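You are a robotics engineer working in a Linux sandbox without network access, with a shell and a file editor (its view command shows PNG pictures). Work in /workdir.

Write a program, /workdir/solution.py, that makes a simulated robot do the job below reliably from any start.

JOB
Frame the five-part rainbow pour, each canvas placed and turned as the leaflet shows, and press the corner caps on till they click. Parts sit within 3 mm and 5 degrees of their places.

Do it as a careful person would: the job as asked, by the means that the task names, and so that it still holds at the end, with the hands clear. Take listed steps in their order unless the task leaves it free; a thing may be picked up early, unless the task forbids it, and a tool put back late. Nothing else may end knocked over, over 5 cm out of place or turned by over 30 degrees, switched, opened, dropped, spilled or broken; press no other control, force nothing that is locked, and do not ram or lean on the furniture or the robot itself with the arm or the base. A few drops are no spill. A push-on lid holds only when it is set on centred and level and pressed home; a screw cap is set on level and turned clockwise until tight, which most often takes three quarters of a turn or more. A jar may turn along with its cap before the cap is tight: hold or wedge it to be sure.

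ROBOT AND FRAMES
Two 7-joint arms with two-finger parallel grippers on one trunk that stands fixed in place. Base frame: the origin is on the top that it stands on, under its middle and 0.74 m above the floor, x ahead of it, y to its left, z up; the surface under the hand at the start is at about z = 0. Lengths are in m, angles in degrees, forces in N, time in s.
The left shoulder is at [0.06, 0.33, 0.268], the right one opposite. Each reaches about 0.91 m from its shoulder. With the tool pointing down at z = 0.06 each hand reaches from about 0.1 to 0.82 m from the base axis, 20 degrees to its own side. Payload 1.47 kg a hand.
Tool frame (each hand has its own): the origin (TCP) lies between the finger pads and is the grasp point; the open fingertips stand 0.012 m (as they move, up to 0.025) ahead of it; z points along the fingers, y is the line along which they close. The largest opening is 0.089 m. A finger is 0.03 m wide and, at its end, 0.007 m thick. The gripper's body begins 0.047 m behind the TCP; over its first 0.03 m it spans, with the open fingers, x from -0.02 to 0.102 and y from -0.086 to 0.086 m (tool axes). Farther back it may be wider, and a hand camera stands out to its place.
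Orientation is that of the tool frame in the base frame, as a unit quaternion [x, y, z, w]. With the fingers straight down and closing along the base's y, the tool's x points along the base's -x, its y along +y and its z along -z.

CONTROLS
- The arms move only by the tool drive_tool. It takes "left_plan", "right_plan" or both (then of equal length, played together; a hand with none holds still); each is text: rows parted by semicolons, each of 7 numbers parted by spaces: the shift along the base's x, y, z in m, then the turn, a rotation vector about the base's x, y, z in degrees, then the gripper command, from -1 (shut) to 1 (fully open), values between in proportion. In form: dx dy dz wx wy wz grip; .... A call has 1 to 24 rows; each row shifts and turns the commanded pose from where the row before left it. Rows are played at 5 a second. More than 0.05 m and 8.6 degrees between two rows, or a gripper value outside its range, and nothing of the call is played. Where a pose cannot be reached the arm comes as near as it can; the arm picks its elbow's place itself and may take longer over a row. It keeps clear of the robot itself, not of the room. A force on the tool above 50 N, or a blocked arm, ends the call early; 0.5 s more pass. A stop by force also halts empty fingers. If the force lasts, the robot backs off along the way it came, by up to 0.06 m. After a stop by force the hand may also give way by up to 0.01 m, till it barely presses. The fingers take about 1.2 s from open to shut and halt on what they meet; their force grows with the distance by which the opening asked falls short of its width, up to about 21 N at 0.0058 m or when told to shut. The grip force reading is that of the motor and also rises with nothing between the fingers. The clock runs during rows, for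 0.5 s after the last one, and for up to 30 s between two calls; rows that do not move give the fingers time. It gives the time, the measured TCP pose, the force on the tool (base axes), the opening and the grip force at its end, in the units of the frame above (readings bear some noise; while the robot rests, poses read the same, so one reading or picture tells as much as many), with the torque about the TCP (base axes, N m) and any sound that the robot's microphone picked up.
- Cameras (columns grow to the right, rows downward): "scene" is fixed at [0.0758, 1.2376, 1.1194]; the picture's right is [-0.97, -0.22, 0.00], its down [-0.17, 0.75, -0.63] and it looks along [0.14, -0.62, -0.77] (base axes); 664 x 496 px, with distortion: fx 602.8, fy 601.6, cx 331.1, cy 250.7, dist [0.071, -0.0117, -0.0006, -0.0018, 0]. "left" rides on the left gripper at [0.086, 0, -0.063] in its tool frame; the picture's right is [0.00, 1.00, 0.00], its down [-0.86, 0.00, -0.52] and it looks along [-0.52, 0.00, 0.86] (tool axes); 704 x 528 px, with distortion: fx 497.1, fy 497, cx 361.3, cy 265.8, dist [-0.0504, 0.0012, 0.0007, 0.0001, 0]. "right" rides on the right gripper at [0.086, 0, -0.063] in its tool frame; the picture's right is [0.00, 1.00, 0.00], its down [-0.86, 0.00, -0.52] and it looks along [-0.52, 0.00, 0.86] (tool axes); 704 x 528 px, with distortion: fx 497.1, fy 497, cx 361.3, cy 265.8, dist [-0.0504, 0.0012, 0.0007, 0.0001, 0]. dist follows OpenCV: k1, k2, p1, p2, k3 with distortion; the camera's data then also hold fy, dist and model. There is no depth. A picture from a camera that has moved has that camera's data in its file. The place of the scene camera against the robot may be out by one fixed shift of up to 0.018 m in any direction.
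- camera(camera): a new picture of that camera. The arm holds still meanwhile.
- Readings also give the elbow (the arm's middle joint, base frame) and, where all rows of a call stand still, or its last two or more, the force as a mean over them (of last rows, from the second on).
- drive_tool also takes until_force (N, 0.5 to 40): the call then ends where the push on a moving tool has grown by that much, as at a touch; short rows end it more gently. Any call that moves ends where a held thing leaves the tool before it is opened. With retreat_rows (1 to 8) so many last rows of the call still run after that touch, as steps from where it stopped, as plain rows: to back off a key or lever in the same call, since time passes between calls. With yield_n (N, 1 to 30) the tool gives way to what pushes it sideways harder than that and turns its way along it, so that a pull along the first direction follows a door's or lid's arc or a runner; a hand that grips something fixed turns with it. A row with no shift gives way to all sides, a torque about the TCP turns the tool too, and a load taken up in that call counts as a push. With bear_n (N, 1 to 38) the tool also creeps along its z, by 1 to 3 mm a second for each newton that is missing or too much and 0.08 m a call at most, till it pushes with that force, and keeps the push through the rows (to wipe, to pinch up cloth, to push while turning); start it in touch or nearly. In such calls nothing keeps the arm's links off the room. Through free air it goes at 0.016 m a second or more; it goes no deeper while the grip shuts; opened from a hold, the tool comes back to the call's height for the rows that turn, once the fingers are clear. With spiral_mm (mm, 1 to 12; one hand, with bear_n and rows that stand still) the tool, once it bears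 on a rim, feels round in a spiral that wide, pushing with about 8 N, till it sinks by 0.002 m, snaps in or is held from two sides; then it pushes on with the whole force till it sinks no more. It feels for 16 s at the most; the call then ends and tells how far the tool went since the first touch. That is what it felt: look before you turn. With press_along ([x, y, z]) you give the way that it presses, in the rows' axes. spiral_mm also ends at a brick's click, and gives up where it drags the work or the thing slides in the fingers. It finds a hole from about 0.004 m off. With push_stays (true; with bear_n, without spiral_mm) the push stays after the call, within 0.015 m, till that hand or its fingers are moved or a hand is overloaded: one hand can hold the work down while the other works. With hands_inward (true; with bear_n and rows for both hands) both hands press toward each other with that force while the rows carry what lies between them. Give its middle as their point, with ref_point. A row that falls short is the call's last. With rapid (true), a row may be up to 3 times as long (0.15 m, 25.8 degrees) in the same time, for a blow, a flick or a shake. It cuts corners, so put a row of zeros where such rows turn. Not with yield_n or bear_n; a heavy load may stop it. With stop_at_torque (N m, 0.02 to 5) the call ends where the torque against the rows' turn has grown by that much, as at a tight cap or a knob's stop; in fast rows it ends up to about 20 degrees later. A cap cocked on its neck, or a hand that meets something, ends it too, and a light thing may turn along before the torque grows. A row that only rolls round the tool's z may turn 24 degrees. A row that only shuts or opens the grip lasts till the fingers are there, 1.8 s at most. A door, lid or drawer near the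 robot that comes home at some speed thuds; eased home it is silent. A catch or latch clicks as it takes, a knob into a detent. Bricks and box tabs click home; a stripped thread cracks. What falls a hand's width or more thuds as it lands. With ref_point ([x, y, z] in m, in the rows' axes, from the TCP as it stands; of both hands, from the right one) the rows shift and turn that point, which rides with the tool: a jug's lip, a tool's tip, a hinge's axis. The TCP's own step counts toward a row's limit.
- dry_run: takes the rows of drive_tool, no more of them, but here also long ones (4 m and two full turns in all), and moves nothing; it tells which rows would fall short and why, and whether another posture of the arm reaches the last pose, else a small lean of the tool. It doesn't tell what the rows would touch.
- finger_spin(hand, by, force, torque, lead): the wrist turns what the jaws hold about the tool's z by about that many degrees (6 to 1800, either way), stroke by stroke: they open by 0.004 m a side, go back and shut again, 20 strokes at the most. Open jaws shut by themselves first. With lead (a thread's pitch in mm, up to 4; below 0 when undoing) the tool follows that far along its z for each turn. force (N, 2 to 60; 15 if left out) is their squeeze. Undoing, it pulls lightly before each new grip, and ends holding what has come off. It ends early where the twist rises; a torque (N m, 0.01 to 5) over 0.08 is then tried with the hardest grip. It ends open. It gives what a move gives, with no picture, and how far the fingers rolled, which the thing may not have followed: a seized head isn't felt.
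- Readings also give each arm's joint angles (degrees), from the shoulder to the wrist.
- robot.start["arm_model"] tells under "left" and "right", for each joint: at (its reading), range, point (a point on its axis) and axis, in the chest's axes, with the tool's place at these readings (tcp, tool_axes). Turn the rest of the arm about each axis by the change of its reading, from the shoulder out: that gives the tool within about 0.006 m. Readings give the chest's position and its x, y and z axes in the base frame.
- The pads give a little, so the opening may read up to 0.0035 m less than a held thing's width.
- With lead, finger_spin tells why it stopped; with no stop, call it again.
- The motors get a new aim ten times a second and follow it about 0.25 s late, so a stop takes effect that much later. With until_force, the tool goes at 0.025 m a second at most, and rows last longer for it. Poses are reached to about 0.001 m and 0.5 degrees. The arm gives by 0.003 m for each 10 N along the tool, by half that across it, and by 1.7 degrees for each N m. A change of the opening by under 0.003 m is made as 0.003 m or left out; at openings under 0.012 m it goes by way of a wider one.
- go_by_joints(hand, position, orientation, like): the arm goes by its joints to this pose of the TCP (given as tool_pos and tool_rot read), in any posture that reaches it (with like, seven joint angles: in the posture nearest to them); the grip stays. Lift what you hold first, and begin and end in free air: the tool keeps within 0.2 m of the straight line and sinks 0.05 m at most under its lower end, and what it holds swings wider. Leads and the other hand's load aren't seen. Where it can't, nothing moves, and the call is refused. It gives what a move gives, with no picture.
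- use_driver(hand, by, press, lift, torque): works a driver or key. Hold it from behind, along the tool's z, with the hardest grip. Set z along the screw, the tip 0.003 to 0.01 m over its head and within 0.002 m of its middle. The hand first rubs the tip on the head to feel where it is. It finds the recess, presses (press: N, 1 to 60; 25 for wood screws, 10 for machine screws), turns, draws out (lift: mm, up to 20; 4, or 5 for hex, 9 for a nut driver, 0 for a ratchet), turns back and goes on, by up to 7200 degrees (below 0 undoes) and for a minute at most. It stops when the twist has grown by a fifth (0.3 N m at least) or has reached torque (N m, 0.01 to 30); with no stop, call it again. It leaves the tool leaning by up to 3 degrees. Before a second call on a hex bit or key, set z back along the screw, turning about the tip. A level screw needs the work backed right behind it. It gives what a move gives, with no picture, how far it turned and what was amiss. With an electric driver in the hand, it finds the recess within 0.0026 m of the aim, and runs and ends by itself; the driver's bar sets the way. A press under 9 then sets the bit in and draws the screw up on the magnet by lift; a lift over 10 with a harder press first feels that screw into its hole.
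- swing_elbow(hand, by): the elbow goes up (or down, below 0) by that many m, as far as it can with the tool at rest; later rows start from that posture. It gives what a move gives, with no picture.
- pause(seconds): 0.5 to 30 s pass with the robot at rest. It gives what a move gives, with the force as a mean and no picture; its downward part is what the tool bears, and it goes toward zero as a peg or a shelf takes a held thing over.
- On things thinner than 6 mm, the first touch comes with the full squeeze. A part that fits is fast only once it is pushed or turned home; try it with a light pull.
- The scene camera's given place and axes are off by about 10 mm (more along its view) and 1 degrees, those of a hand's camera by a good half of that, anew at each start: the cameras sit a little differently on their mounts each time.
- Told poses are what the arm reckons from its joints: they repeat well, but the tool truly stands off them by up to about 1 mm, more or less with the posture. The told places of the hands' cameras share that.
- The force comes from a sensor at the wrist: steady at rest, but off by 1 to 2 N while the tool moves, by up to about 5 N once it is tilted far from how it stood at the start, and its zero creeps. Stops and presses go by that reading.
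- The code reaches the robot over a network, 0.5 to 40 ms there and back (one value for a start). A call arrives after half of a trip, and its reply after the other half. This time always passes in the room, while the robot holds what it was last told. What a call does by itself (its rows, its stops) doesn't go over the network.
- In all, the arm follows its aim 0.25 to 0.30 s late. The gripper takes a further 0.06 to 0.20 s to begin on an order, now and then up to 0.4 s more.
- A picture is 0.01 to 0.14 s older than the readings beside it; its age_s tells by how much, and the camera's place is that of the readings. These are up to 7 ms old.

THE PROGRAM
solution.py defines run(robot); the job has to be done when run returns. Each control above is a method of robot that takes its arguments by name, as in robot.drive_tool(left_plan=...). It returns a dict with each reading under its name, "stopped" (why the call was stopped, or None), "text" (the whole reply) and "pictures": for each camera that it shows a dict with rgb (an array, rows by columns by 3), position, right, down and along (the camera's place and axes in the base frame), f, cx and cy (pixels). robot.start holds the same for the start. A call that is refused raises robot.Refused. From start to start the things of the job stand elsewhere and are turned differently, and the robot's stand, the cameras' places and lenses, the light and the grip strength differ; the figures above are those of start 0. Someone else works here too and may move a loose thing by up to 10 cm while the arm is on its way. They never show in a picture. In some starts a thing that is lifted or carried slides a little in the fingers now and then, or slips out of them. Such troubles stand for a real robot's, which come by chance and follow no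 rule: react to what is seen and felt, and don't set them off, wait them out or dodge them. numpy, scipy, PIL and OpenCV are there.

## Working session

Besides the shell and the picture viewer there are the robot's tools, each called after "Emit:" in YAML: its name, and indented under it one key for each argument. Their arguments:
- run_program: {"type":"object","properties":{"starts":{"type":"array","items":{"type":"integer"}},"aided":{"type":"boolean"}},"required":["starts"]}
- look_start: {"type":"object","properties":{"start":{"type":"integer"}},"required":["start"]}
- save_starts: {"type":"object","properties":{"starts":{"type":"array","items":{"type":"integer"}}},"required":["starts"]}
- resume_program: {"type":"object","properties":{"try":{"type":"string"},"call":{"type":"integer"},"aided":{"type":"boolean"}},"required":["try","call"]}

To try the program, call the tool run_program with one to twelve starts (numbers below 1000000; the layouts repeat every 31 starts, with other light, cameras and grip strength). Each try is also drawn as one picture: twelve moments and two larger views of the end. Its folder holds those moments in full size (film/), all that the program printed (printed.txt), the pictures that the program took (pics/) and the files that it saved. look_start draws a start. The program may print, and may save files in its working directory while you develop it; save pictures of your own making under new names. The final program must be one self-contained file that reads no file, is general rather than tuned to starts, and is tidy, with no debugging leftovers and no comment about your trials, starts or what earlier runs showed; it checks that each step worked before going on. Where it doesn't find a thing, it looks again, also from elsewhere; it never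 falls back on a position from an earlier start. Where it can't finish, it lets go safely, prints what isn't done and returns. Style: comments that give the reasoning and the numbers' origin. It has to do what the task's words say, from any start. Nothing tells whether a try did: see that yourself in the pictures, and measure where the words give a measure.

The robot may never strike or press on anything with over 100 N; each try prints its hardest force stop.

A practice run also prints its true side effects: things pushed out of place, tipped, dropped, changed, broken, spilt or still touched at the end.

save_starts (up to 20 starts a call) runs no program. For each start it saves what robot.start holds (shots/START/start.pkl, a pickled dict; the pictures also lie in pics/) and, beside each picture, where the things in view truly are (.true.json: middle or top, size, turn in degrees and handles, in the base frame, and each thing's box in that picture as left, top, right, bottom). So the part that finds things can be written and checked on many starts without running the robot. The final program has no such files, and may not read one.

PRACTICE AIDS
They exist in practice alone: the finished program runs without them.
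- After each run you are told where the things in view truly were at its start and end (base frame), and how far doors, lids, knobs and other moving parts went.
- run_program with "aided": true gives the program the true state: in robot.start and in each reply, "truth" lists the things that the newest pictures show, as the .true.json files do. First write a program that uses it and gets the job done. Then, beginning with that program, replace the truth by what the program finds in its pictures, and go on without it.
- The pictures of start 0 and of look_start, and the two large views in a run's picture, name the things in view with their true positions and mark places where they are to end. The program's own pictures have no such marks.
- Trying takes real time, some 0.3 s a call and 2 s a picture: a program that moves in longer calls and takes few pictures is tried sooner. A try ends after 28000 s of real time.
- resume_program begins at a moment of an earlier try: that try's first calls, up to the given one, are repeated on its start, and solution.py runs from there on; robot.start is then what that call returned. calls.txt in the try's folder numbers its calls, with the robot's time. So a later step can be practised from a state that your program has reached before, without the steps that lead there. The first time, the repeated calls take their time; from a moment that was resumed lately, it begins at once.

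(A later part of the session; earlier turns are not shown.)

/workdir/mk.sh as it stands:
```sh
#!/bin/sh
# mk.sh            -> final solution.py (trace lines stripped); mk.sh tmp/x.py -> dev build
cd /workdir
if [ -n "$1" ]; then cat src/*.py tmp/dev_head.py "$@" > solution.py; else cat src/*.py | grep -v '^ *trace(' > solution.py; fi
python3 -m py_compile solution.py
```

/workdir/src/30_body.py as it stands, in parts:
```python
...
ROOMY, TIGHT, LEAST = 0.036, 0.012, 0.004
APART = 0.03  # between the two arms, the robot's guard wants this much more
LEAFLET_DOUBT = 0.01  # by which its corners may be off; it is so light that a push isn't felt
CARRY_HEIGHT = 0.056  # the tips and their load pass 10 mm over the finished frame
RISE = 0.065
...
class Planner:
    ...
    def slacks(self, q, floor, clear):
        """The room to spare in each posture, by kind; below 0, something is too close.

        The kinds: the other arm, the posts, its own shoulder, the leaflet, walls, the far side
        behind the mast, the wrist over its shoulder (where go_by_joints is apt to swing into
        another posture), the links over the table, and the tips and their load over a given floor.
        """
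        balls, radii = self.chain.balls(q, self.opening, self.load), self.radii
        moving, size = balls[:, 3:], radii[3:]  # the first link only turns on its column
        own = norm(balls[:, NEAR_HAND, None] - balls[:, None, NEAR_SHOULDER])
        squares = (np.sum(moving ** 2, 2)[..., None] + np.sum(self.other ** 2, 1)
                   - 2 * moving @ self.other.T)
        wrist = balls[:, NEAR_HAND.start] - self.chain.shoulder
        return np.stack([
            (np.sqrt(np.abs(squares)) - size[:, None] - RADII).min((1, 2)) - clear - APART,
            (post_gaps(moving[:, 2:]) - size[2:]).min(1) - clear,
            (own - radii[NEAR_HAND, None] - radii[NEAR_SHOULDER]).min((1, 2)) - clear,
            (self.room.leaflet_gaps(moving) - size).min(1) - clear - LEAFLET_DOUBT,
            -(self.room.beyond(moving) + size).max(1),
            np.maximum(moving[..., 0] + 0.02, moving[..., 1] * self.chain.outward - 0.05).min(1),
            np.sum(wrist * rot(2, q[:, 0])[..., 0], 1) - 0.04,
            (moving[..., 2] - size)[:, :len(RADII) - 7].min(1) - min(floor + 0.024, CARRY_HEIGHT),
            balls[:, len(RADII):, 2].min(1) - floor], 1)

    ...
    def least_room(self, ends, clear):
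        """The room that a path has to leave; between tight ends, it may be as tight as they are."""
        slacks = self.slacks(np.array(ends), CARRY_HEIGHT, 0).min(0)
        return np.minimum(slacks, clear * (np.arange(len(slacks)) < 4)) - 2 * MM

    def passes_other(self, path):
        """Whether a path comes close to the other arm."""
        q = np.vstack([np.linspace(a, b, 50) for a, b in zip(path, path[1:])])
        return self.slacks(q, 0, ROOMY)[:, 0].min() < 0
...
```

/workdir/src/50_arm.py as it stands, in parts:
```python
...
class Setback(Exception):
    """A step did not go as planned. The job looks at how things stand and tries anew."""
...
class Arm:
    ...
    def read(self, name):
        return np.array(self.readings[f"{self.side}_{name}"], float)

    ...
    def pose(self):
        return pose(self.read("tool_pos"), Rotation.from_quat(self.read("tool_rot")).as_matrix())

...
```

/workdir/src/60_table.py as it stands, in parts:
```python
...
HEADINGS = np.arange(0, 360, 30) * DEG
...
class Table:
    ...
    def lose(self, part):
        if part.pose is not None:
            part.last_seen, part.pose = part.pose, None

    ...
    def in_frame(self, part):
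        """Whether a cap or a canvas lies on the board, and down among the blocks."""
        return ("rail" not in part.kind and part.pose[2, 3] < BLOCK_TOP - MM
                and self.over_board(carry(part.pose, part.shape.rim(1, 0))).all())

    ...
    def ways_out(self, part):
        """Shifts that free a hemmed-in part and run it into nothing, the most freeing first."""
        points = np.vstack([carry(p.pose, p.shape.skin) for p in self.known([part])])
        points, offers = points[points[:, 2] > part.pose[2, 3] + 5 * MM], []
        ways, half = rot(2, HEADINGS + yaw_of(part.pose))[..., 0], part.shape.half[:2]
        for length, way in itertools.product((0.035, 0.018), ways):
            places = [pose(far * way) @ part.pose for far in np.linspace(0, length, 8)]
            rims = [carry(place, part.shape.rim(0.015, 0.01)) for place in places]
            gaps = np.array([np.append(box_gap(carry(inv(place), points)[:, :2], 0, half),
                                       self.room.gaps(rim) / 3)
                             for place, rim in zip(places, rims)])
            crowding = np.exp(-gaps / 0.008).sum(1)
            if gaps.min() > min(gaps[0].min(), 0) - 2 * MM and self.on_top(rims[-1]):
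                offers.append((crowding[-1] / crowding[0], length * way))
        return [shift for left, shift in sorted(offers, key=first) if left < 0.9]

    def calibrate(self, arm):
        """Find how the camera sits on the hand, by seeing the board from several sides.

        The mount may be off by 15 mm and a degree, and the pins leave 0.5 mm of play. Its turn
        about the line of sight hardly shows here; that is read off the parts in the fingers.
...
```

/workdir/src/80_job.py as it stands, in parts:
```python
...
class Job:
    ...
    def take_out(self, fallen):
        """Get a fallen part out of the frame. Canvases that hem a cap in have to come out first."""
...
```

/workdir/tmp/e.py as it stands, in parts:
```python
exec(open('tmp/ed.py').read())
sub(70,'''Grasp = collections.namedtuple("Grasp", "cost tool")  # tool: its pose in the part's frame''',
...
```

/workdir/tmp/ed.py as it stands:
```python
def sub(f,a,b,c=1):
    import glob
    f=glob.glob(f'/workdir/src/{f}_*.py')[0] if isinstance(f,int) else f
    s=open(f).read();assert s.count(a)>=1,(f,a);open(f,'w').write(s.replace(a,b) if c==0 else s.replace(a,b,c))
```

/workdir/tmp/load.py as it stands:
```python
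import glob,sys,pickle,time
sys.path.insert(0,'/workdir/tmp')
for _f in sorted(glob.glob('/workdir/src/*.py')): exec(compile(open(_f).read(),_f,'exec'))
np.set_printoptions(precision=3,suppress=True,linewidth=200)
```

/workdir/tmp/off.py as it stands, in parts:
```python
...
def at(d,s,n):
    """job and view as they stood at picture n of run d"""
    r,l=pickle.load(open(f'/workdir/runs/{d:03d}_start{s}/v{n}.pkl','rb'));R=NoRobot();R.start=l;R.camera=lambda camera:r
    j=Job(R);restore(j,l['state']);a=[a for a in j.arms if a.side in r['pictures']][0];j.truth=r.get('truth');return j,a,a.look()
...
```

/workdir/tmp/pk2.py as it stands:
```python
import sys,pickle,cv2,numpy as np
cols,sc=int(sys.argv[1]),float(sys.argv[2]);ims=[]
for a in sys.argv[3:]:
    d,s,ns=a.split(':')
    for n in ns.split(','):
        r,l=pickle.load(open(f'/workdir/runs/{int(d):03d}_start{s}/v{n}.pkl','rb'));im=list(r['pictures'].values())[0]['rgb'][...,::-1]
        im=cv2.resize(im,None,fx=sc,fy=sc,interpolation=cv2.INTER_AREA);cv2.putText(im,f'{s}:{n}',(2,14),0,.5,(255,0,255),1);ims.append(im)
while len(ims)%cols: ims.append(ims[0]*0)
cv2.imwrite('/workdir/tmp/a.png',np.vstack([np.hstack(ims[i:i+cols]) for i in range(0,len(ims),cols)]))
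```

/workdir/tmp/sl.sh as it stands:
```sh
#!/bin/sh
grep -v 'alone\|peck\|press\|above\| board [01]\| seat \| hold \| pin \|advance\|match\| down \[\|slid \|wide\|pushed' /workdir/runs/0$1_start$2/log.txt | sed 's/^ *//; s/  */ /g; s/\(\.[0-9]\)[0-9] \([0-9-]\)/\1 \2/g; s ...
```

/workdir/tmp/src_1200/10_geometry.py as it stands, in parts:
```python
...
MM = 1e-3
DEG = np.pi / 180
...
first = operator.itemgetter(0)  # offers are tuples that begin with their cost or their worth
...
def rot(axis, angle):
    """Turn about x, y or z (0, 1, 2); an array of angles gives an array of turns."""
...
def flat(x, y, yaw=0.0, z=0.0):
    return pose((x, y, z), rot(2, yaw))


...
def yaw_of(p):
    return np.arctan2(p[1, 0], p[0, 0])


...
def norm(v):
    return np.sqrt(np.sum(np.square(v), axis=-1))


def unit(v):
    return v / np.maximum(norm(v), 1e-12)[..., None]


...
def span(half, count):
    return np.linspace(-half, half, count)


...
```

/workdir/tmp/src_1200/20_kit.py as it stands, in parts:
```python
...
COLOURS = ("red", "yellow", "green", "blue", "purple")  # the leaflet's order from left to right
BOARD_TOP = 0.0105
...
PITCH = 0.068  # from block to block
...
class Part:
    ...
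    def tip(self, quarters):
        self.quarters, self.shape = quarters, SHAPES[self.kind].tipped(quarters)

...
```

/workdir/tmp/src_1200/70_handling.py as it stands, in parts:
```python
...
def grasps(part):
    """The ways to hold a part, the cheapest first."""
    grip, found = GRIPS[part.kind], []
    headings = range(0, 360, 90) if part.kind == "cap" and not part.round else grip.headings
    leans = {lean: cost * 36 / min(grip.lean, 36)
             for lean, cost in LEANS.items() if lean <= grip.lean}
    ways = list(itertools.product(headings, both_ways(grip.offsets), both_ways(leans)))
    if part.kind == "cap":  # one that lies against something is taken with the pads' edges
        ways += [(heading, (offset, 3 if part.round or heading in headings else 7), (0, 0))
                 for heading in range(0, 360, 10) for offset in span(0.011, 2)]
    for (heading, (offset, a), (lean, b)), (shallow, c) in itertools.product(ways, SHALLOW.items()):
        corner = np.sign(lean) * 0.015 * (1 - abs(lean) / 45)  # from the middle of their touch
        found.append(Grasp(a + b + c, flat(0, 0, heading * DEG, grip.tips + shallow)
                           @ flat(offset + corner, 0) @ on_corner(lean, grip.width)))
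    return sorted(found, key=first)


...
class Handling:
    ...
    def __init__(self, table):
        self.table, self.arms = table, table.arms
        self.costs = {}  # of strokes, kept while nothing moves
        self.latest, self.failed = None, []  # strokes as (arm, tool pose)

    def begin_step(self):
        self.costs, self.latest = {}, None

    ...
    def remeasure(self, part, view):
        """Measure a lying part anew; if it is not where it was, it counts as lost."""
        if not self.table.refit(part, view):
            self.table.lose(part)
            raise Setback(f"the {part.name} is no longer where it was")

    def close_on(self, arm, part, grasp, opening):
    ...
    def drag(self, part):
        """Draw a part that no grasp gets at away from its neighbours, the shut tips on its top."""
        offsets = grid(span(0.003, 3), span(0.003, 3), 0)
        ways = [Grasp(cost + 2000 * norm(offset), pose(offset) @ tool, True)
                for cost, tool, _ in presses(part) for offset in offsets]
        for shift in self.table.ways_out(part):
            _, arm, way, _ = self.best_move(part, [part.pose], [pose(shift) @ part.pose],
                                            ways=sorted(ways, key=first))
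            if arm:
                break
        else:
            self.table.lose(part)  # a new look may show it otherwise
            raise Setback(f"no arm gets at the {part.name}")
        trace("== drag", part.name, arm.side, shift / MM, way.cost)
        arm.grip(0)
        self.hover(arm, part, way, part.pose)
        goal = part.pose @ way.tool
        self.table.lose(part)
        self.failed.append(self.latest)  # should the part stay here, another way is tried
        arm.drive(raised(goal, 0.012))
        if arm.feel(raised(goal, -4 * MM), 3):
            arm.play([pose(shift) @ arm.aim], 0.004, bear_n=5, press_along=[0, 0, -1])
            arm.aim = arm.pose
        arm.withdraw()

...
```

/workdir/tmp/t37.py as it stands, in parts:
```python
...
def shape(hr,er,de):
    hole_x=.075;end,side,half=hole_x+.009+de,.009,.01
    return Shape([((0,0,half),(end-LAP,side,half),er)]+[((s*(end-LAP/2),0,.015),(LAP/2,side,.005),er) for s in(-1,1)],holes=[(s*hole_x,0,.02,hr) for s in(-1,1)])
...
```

```bash
cd /workdir; python3 tmp/pk2.py 2 0.8 61:89:252,254,255,257; awk '$1>=1040 && $1<=1052' runs/061_start89/moves.txt | cut -c1-110
```

```text
1040 1607.7 go_by l [0.2385, 0.5646, 0.1103] w 0.0 g 22.4 F [-0.4, -0.6, 1.0]  
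1041 1610.4 go_by l [0.2657, 0.101, 0.1093] w 0.0 g 22.1 F [-0.1, -0.4, 0.4]  
1042 1612.0 drive l [0.2656, 0.1009, 0.1093] w 0.0568 g 0.0 F [-0.1, -0.4, 0.5]  
1044 1613.4 drive l [0.2663, 0.1022, 0.0697] w 0.0568 g 0.1 F [-0.2, -0.5, 1.0]  
1045 1615.2 drive l [0.2663, 0.1021, 0.0449] w 0.0568 g 0.1 F [-0.1, -0.2, 0.8]  
1046 1616.1 drive l [0.2661, 0.1016, 0.0452] w 0.0476 g 1.1 F [1.4, -2.6, 0.6]  
1047 1617.1 drive l [0.2656, 0.1017, 0.0469] w 0.0476 g 1.7 F [0.0, -1.0, 1.0]  stopped in row 1 (left hand): 
1048 1619.1 drive l [0.2661, 0.1015, 0.0653] w 0.0476 g 1.6 F [0.0, -0.1, 0.2]  
1049 1620.2 drive l [0.2661, 0.1015, 0.0653] w 0.0377 g 0.2 F [0.0, 0.1, 0.6]  stopped in row 1 (left hand): t
1050 1620.9 drive l [0.2661, 0.1015, 0.0653] w 0.0377 g 0.1 F [0.0, 0.0, 0.5]  
1051 1622.1 drive l [0.2661, 0.1015, 0.0652] w 0.0476 g 0.0 F [-0.1, 0.1, 0.6]  
1052 1623.0 drive l [0.266, 0.1016, 0.1005] w 0.0476 g 0.0 F [-0.1, -0.4, 0.6]  
```

View /workdir/tmp/a.png

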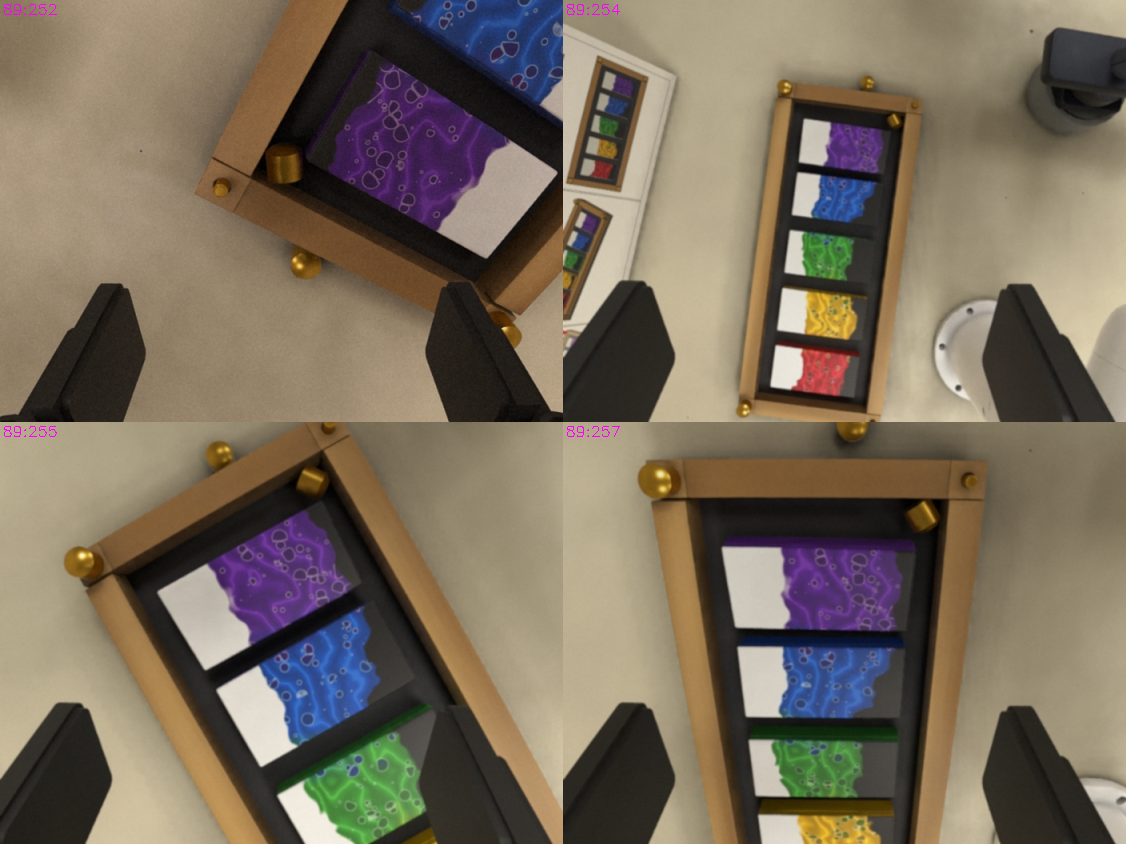

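```bash
cd /workdir && python3 - <<'E'
exec(open('tmp/ed.py').read())
sub(60,'''                offers.append((crowding[-1] / crowding[0], length * way))
''','''                offers.append((crowding[-1] / crowding[0], length * way))
        if part.kind == "canvas":  # cocked on its own block, it drops home when it is centred
            block = self.board.pose @ flat((COLOURS.index(part.colour) - 2) * PITCH, 0)
            home = (block - part.pose)[:3, 3] * (1, 1, 0)
            if 2 * MM < norm(home) < 0.012:
                offers.append((0, home + 2 * MM * unit(home)))
''')
E
./mk.sh tmp/e_job.py
```

```text
(no output)
```

Emit:
resume_program:
  try: "061_start89"
  call: 1061
  aided: true

```text
start 89: the program ran to its end; ended at 2073 s after 207 calls; force stops 0; side effects: none; picture: runs/063_start89/film.png
truly, at the start (base frame, m): frame backboard middle [0.265, 0.238, 0.02], turned -90.0 degrees; red mini canvas middle [0.196, -0.105, 0.008], turned 97.0 degrees; yellow mini canvas middle [0.346, 0.688, 0.008], turned 116.0 degrees; blue mini canvas middle [0.485, 0.583, 0.008], turned -139.0 degrees; purple mini canvas middle [0.285, 0.503, 0.008], turned -97.0 degrees; long frame rail middle [0.385, 0.217, 0.01], turned -88.0 degrees; short frame rail middle [0.124, 0.502, 0.01], turned 29.0 degrees; long frame rail middle [0.438, 0.247, 0.01], turned -86.0 degrees; short frame rail middle [0.239, 0.008, 0.01], turned -5.0 degrees; corner cap middle [0.078, 0.174, 0.008], turned -170.0 degrees; corner cap middle [0.425, -0.058, 0.008], turned 66.0 degrees; corner cap middle [0.371, -0.246, 0.008], turned 123.0 degrees; corner cap middle [0.417, -0.131, 0.008], turned -105.0 degrees; frame leaflet middle [0.599, 0.244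, 0.133], turned -96.0 degrees
truly, at the end (base frame, m): frame backboard middle [0.264, 0.238, 0.02], turned -90.0 degrees; red mini canvas middle [0.263, 0.374, 0.019], turned -90.0 degrees; yellow mini canvas middle [0.264, 0.306, 0.019], turned -90.0 degrees; green mini canvas middle [0.264, 0.238, 0.019], turned -90.0 degrees; blue mini canvas middle [0.264, 0.17, 0.019], turned -90.0 degrees; purple mini canvas middle [0.176, -0.075, 0.008], turned 0.0 degrees; long frame rail middle [0.34, 0.239, 0.021], turned -90.0 degrees; short frame rail middle [0.264, 0.424, 0.021], turned 1.0 degrees; long frame rail middle [0.189, 0.237, 0.021], turned 90.0 degrees; short frame rail middle [0.265, 0.051, 0.021], turned -180.0 degrees; corner cap middle [0.215, 0.076, 0.019], turned 51.0 degrees; corner cap middle [0.338, 0.424, 0.039], turned -53.0 degrees; corner cap middle [0.248, 0.025, 0.008], turned -21.0 degrees
Setback: no arm gets at the cap
Setback: no arm gets at the cap
Not done: purple canvas (not set in), cap (not set in), cap (not inspected), cap (not set in), cap (not inspec cpu 212
```

```bash
cd /workdir; tmp/sl.sh 63 89 80 | cut -c1-1500; N=$(ls runs/063_start89/v*.pkl | wc -l); python3 tmp/pk2.py 2 0.7 63:89:$((N-2)),$((N-1)); cut -c1-110 tmp/dry_after.txt | wc -l; cat tmp/t11.py
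```

```text
resumed from /workdir/runs/061_start89/states.pkl|v3 ex 0.8 0 [264.3 105.9 17.49] -90.4 11.48|v3 == drag purple right [ 0.9 -7.3 -0. ] 0.00|v7 ex 0.8 0 [264.5 101.2 12.42] -89.9 0.53|v7 == relay purple left left [ 0.1 -0.07] 0.00|v13 ex 0.7 1 [208.1 70.9 11.17] -146.5 2.95|v13 == drag cap left [ 8.0 16.1 0. ] 3.90|v17 ex 0.8 1 [213.7 75.1 11.13] -130.8 9.40|no arm gets at the cap|v21 ex 0.7 1 [213.9 75.5 11.23] -130.2 6.84|no arm gets at the cap|v25 ex 0.6 1 [214.4 75.2 11.98] -130.1 5.42|no arm gets at the cap|v29 ex 0.7 1 [213.2 75.0 11.09] -128.5 14.75|no arm gets at the cap|v33 ex 0.7 1 [213.8 75.0 11.14] -129.9 10.86|no arm gets at the cap|v37 ex 0.7 1 [213.4 75.1 11.64] -128.9 11.26|no arm gets at the cap|v41 ex 0.6 1 [214.7 75.3 11.17] -130.6 4.54|no arm gets at the cap|v45 ex 0.7 1 [213.6 75.2 10.76] -129.3 10.93|no arm gets at the cap|v49 ex 0.7 1 [212.7 74.4 11.35] -128.4 19.05|no arm gets at the cap|v53 ex 0.7 1 [214.2 75.8 11.53] -130.3 5.53|no arm gets at the cap|v57 ex 0.6 1 [214.1 74.8 11.61] -130.5 9.67|no arm gets at the cap|v61 ex 0.7 1 [213.5 75.1 11.38] -129.3 11.16|no arm gets at the cap|v65 ex 0.6 1 [213.5 75.2 11.02] -129.4 11.30|no arm gets at the cap|v69 ex 0.7 1 [213.9 75.1 10.27] -129.2 9.81|no arm gets at the cap|v73 ex 0.7 1 [213.3 74.5 10.87] -130.4 16.09|no arm gets at the cap|v77 ex 0.7 1 [214.8 75.4 11.39] -130.4 2.30|no arm gets at the cap|v81 ex 0.7 1 [213.3 74.9 11.58] -128.7 13.85|no arm gets at the cap|v85 ex 0.7 1 [214. 75.6 11.47] -129.

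31
import sys;__name__='x';exec(open('/workdir/tmp/t4.py').read())
np.set_printoptions(precision=0)
d,s,n=map(int,sys.argv[1:4])
def trace(*a): pass
for x,y in ((-.169,.058),(-.160,.058),(.169,-.058),(.169,0),(0,-.058),(.034,.01),(.034,.058)):
  for q,yaw in ((0,10),(1,0),(1,90)):
    j,a,v=at(d,s,n);H=j.hands;T=j.table;t=time.time()
    p=[p for p in T.parts if p.kind=='cap' and p not in T.seated][0];p.tip(q);P=T.board.pose@flat(x,y,yaw*DEG,BOARD_TOP);log=[]
    class Done(Exception): pass
    def pick(arm,part,g):
        log.append('%s%.0f'%(part.name[:3],g.cost))
        if part is p: raise Done
        part.pose=None
    H.pick=pick;H.lay_down=lambda *a:None;H.free_place=lambda *a:np.eye(4)
    def trace(*a):
        global P
        if a[0]=='== drag': log.append('drag%s c%.0f'%((T.board.pose[:3,:3].T@a[3])[:2],a[4]));P=pose(a[3]*MM)@P;raise Setback('')
    for k in range(6):
        p.pose=P;H.begin_step()
        try: j.take_out(p)
        except Done: break
        except Setback as e:
            if str(e): log.append('STUCK');break
    print(x,y,q,yaw,*log,'%.0fs'%(time.time()-t),flush=True)
```

View /workdir/tmp/a.png

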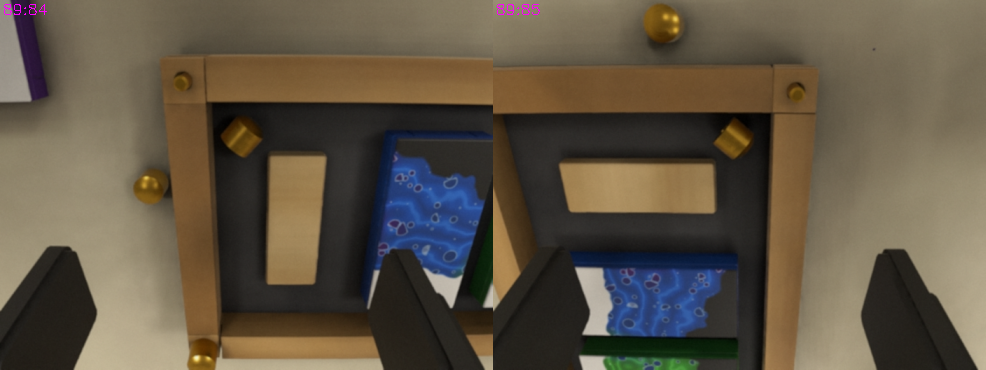

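```bash
cd /workdir && python3 - <<'E'
import re
def L(f): return [re.sub(r'cpu\S+|\[\d+/[^\]]*\],?|OUT [^,]*,?|flip,?','',l).split() for l in open(f)]
for a,b in zip(L('tmp/dry_before.txt'),L('tmp/dry_after.txt')):
    if a!=b: print('-',*a);print('+',*b)
E
cat > tmp/t24.py <<'E'
import sys;__name__='x';exec(open('/workdir/tmp/t4.py').read())
np.set_printoptions(precision=0)
R=np.random.default_rng(int(sys.argv[1]));stuck=0
for x,y in [(.161,-.050),(.167,-.056),(.167,.056),(-.167,.056),(-.161,-.05),(.168,0),(0.1,-.058),(.034,.01),(-.068,.058)]:
  for q,yaw in ((0,10),(1,-40),(1,R.uniform(0,180))):
    def trace(*a): pass
    j,a,v=at(63,89,17);H=j.hands;T=j.table;t=time.time()
    p=[p for p in T.parts if p.kind=='cap' and p.pose is None][0];p.tip(q);P=T.board.pose@flat(x,y,yaw*DEG,BOARD_TOP);log=[]
    class Done(Exception): pass
    def pick(arm,part,g):
        log.append('%s%.0f'%(part.name[:3],g.cost))
        if part is p: raise Done
        part.pose=None
    H.pick=pick;H.lay_down=lambda *a:None;H.free_place=lambda *a:np.eye(4)
    def trace(*a):
        global P
        if a[0]=='== drag': log.append('drag%s c%.0f'%((T.board.pose[:3,:3].T@a[3])[:2],a[4]));P=pose(a[3]*MM*R.uniform(.5,1))@P;raise Setback('')
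    for k in range(8):
        p.pose=P;H.begin_step()
        try: j.take_out(p)
        except Done: break
        except Setback as e:
            if str(e): log.append('STUCK');break
    print(x,y,q,int(yaw),*log,'%.0fs'%(time.time()-t),flush=True)
E
python3 tmp/t24.py 0
```

```text
- 5 short r3.8, press l3.6/0.0 r0.18,
+ 5 RELAY short r>l, press l3.6/0.0 r0.18,
- 6 yello l4.1, long l4.7, longoff4.2, press l3.3/0.0 r0.16,
+ 6 yello l4.1, long l5.0, longoff4.2, press l3.3/0.0 r0.16,
- 9 press l3.6/0.0 r0.18,
+ 9 RELAY long l>l, press l3.6/0.0 r0.18,
- 10 SLIDE l 30,-30, long l5.1, longoff4.2, SLIDE l 20,10, press l3.4/0.0 r0.17,
+ 10 SLIDE l 30,-30, long l6.0, longoff4.2, SLIDE l 20,10, press l3.4/0.0 r0.17,
- 11 SLIDE r 10,-19, long r3.7, longoff1.5, SLIDE r 40,40, cap l5.2, press l3.4/0.0 r0.17,
+ 11 SLIDE r 10,-19, long r4.9, longoff2.7, SLIDE r 40,40, cap l5.2, RELAY cap l>l, press l3.4/0.0 r0.17,
- 13 short l4.3, press l3.6/0.0 r0.20,
+ 13 RELAY long l>r, short l4.3, press l3.6/0.0 r0.20,
- 15 yello l4.3, SLIDE r 20,-19, long r3.9, longoff1.5, SLIDE r 40,10, press l3.4/0.0 r0.17,
+ 15 yello l4.3, SLIDE r 20,-19, long r4.8, longoff1.5, SLIDE r 40,10, press l3.4/0.0 r0.17,
- 17 yello r5.0,
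+ 17 yello r5.0, long r5.8,
- 18 yello l4.0, long r5.4, longoff1.5, SLIDE r 20,20, press l3.4/0.0 r0.17,
+ 18 yello l4.0, RELAY long l>r, longoff1.5, SLIDE r 20,20, press l3.4/0.0 r0.17,
- 20 red c l4.3, green r6.6, SLIDE l 10,-49, SLIDE r 40,0, long r4.1, longoff2.7, short l3.9, press l3.3/0.0 r0.16,
+ 20 red c l4.3, green r6.6, SLIDE l 10,-49, SLIDE r 40,0, long r5.0, longoff2.7, short l3.9, press l3.3/0.0 r0.16,
- 22 press l2.6/0.3 r0.21
+ 22 RELAY long l>r, press l2.6/0.3 r0.21
- 26 long r4.7, longoff2.7, RELAY cap r>l, press l3.5/0.0 r0.18,
+ 26 long r5.6, longoff2.7, RELAY cap r>l, press l3.5/0.0 r0.18,
- 27 long r5.3, longoff2.7, press l3.3/0.0 r0.16,
+ 27 RELAY long l>r, long r3.5, longoff2.7, press l3.3/0.0 r0.16,
0.161 -0.05 0 10 STUCK 6s
0.161 -0.05 1 -40 STUCK 4s
0.161 -0.05 1 114 STUCK 5s
0.167 -0.056 0 10 drag[-17.   6.] c4 STUCK 17s
0.167 -0.056 1 -40 drag[-6. 17.] c4 STUCK 10s
0.167 -0.056 1 48 drag[-6. 17.] c4 cap23 8s
0.167 0.056 0 10 drag[ -6. -17.] c4 cap19 13s
0.167 0.056 1 -40 drag[-17.  -6.] c4 cap23 8s
0.167 0.056 1 164 drag[-17.  -4.] c4 cap19 7s
-0.167 0.056 0 10 red1 drag[17. -6.] c4 cap19 18s
-0.167 0.056 1 -40 red1 drag[34. -6.] c4 cap23 11s
-0.167 0.056 1 168 red1 drag[34. -7.] c4 cap12 10s
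-0.161 -0.05 0 10 red1 STUCK 13s
-0.161 -0.05 1 -40 red1 STUCK 8s
-0.161 -0.05 1 6 red1 STUCK 7s
0.168 0 0 10 cap19 5s
0.168 0 1 -40 cap23 3s
0.168 0 1 131 cap23 3s
0.1 -0.058 0 10 blu0 cap19 12s
0.1 -0.058 1 -40 blu0 cap23 7s
0.1 -0.058 1 31 blu0 cap23 7s
0.034 0.01 0 10 gre0 blu0 cap0 12s
0.034 0.01 1 -40 gre0 blu0 cap4 7s
0.034 0.01 1 155 gre0 blu0 cap2 7s
-0.068 0.058 0 10 yel1 cap19 12s
-0.068 0.058 1 -40 yel1 cap23 7s
-0.068 0.058 1 97 yel1 cap19 7s
```

```bash
cd /workdir && python3 - <<'E'
exec(open('tmp/ed.py').read())
sub(30," - clear - LEAFLET_DOUBT,"," - clear,")
sub(30,"LEAFLET_DOUBT = 0.01  # by which its corners may be off; it is so light that a push isn't felt\n","")
sub(30,'''        """The room that a path has to leave; between tight ends, it may be as tight as they are."""
        slacks = self.slacks(np.array(ends), CARRY_HEIGHT, 0).min(0)
        return np.minimum(slacks, clear * (np.arange(len(slacks)) < 4)) - 2 * MM
''','''        """The room that a path has to leave; between tight ends, it may be as tight as they are.

        The leaflet always gets plenty: it may stand 10 mm off, and is too light to be felt.
        """
        slacks = self.slacks(np.array(ends), CARRY_HEIGHT, 0).min(0)
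        return np.minimum(slacks, [clear] * 3 + [ROOMY] + [0] * 5) - 2 * MM
''')
sub(60,'''        ways, half = rot(2, HEADINGS + yaw_of(part.pose))[..., 0], part.shape.half[:2]
''','''        square = yaw_of(self.board.pose if self.in_frame(part) else part.pose)
        ways, half = rot(2, HEADINGS + square)[..., 0], part.shape.half[:2]
        low = np.flatnonzero(points[:, 2] < part.pose[2, 3] + 9 * MM)  # the tips pass over these
''')
sub(60,"crowding = np.exp(-gaps / 0.008).sum(1)","crowding = np.exp(-np.delete(gaps, low, 1) / 0.008).sum(1)")
E
(OMP_NUM_THREADS=1 python3 tmp/dry.py > tmp/dry_after.txt 2>&1 &) ; OMP_NUM_THREADS=1 python3 tmp/t24.py 0 | head -15
```

```text
0.161 -0.05 0 10 drag[ 0. 35.] c0 cap18 10s
0.161 -0.05 1 -40 drag[ 0. 35.] c0 cap19 6s
0.161 -0.05 1 114 drag[ 0. 35.] c0 cap19 6s
0.167 -0.056 0 10 drag[-9. 16.] c4 cap9 9s
0.167 -0.056 1 -40 drag[-16.   9.] c4 cap23 7s
0.167 -0.056 1 146 drag[-16.   9.] c4 cap23 7s
0.167 0.056 0 10 drag[-16.  -9.] c4 cap9 9s
0.167 0.056 1 -40 drag[ -9. -16.] c4 cap19 6s
0.167 0.056 1 97 drag[ -9. -16.] c4 drag[-35.   0.] c0 cap9 8s
-0.167 0.056 0 10 red1 drag[16. -9.] c4 cap12 16s
-0.167 0.056 1 -40 red1 drag[16. -9.] c4 drag[ -0. -18.] c0 cap19 13s
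-0.167 0.056 1 6 red1 drag[16. -9.] c4 cap19 10s
-0.161 -0.05 0 10 red1 drag[ 0. 35.] c6 cap20 16s
-0.161 -0.05 1 -40 red1 drag[ 0. 35.] c6 cap23 10s
-0.161 -0.05 1 53 red1 drag[ 0. 35.] c6 cap19 10sTraceback (most recent call last):
  File "/workdir/tmp/t24.py", line 24, in <module>
    print(x,y,q,int(yaw),*log,'%.0fs'%(time.time()-t),flush=True)
    ~~~~~^^^^^^^^^^^^^^^^^^^^^^^^^^^^^^^^^^^^^^^^^^^^^^^^^^^^^^^^
BrokenPipeError: [Errno 32] Broken pipe
Exception ignored on flushing sys.stdout:
BrokenPipeError: [Errno 32] Broken pipe
```

```bash
cd /workdir && ./mk.sh tmp/e_job.py
```

```text
(no output)
```

Emit:
resume_program:
  try: "061_start89"
  call: 1061
  aided: true

```text
start 89: the program ran to its end; ended at 2271 s after 295 calls; force stops 1, the hardest at 50 N; side effects: none; picture: runs/064_start89/film.png
truly, at the start (base frame, m): frame backboard middle [0.265, 0.238, 0.02], turned -90.0 degrees; red mini canvas middle [0.196, -0.105, 0.008], turned 97.0 degrees; yellow mini canvas middle [0.346, 0.688, 0.008], turned 116.0 degrees; blue mini canvas middle [0.485, 0.583, 0.008], turned -139.0 degrees; purple mini canvas middle [0.285, 0.503, 0.008], turned -97.0 degrees; long frame rail middle [0.385, 0.217, 0.01], turned -88.0 degrees; short frame rail middle [0.124, 0.502, 0.01], turned 29.0 degrees; long frame rail middle [0.438, 0.247, 0.01], turned -86.0 degrees; short frame rail middle [0.239, 0.008, 0.01], turned -5.0 degrees; corner cap middle [0.078, 0.174, 0.008], turned -170.0 degrees; corner cap middle [0.425, -0.058, 0.008], turned 66.0 degrees; corner cap middle [0.371, -0.246, 0.008], turned 123.0 degrees; corner cap middle [0.417, -0.131, 0.008], turned -105.0 degrees; frame leaflet middle [0.599, 0.244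, 0.133], turned -96.0 degrees
truly, at the end (base frame, m): frame backboard middle [0.264, 0.238, 0.02], turned -90.0 degrees; red mini canvas middle [0.263, 0.374, 0.019], turned -90.0 degrees; yellow mini canvas middle [0.264, 0.306, 0.019], turned -90.0 degrees; green mini canvas middle [0.264, 0.238, 0.019], turned -90.0 degrees; blue mini canvas middle [0.264, 0.17, 0.019], turned -90.0 degrees; purple mini canvas middle [0.175, -0.075, 0.008], turned 0.0 degrees; long frame rail middle [0.34, 0.239, 0.021], turned -90.0 degrees; short frame rail middle [0.264, 0.424, 0.021], turned 1.0 degrees; long frame rail middle [0.189, 0.237, 0.021], turned 90.0 degrees; short frame rail middle [0.265, 0.051, 0.021], turned -180.0 degrees; corner cap middle [0.221, 0.08, 0.019], turned 35.0 degrees; corner cap middle [0.338, 0.424, 0.039], turned -53.0 degrees; corner cap middle [0.248, 0.025, 0.008], turned -21.0 degrees
Setback: no arm gets at the cap
Setback: no arm gets at the cap
Not done: purple canvas (not set in), cap (not set in), cap (not inspected), cap (not set in), cap (not inspec cpu 279
```

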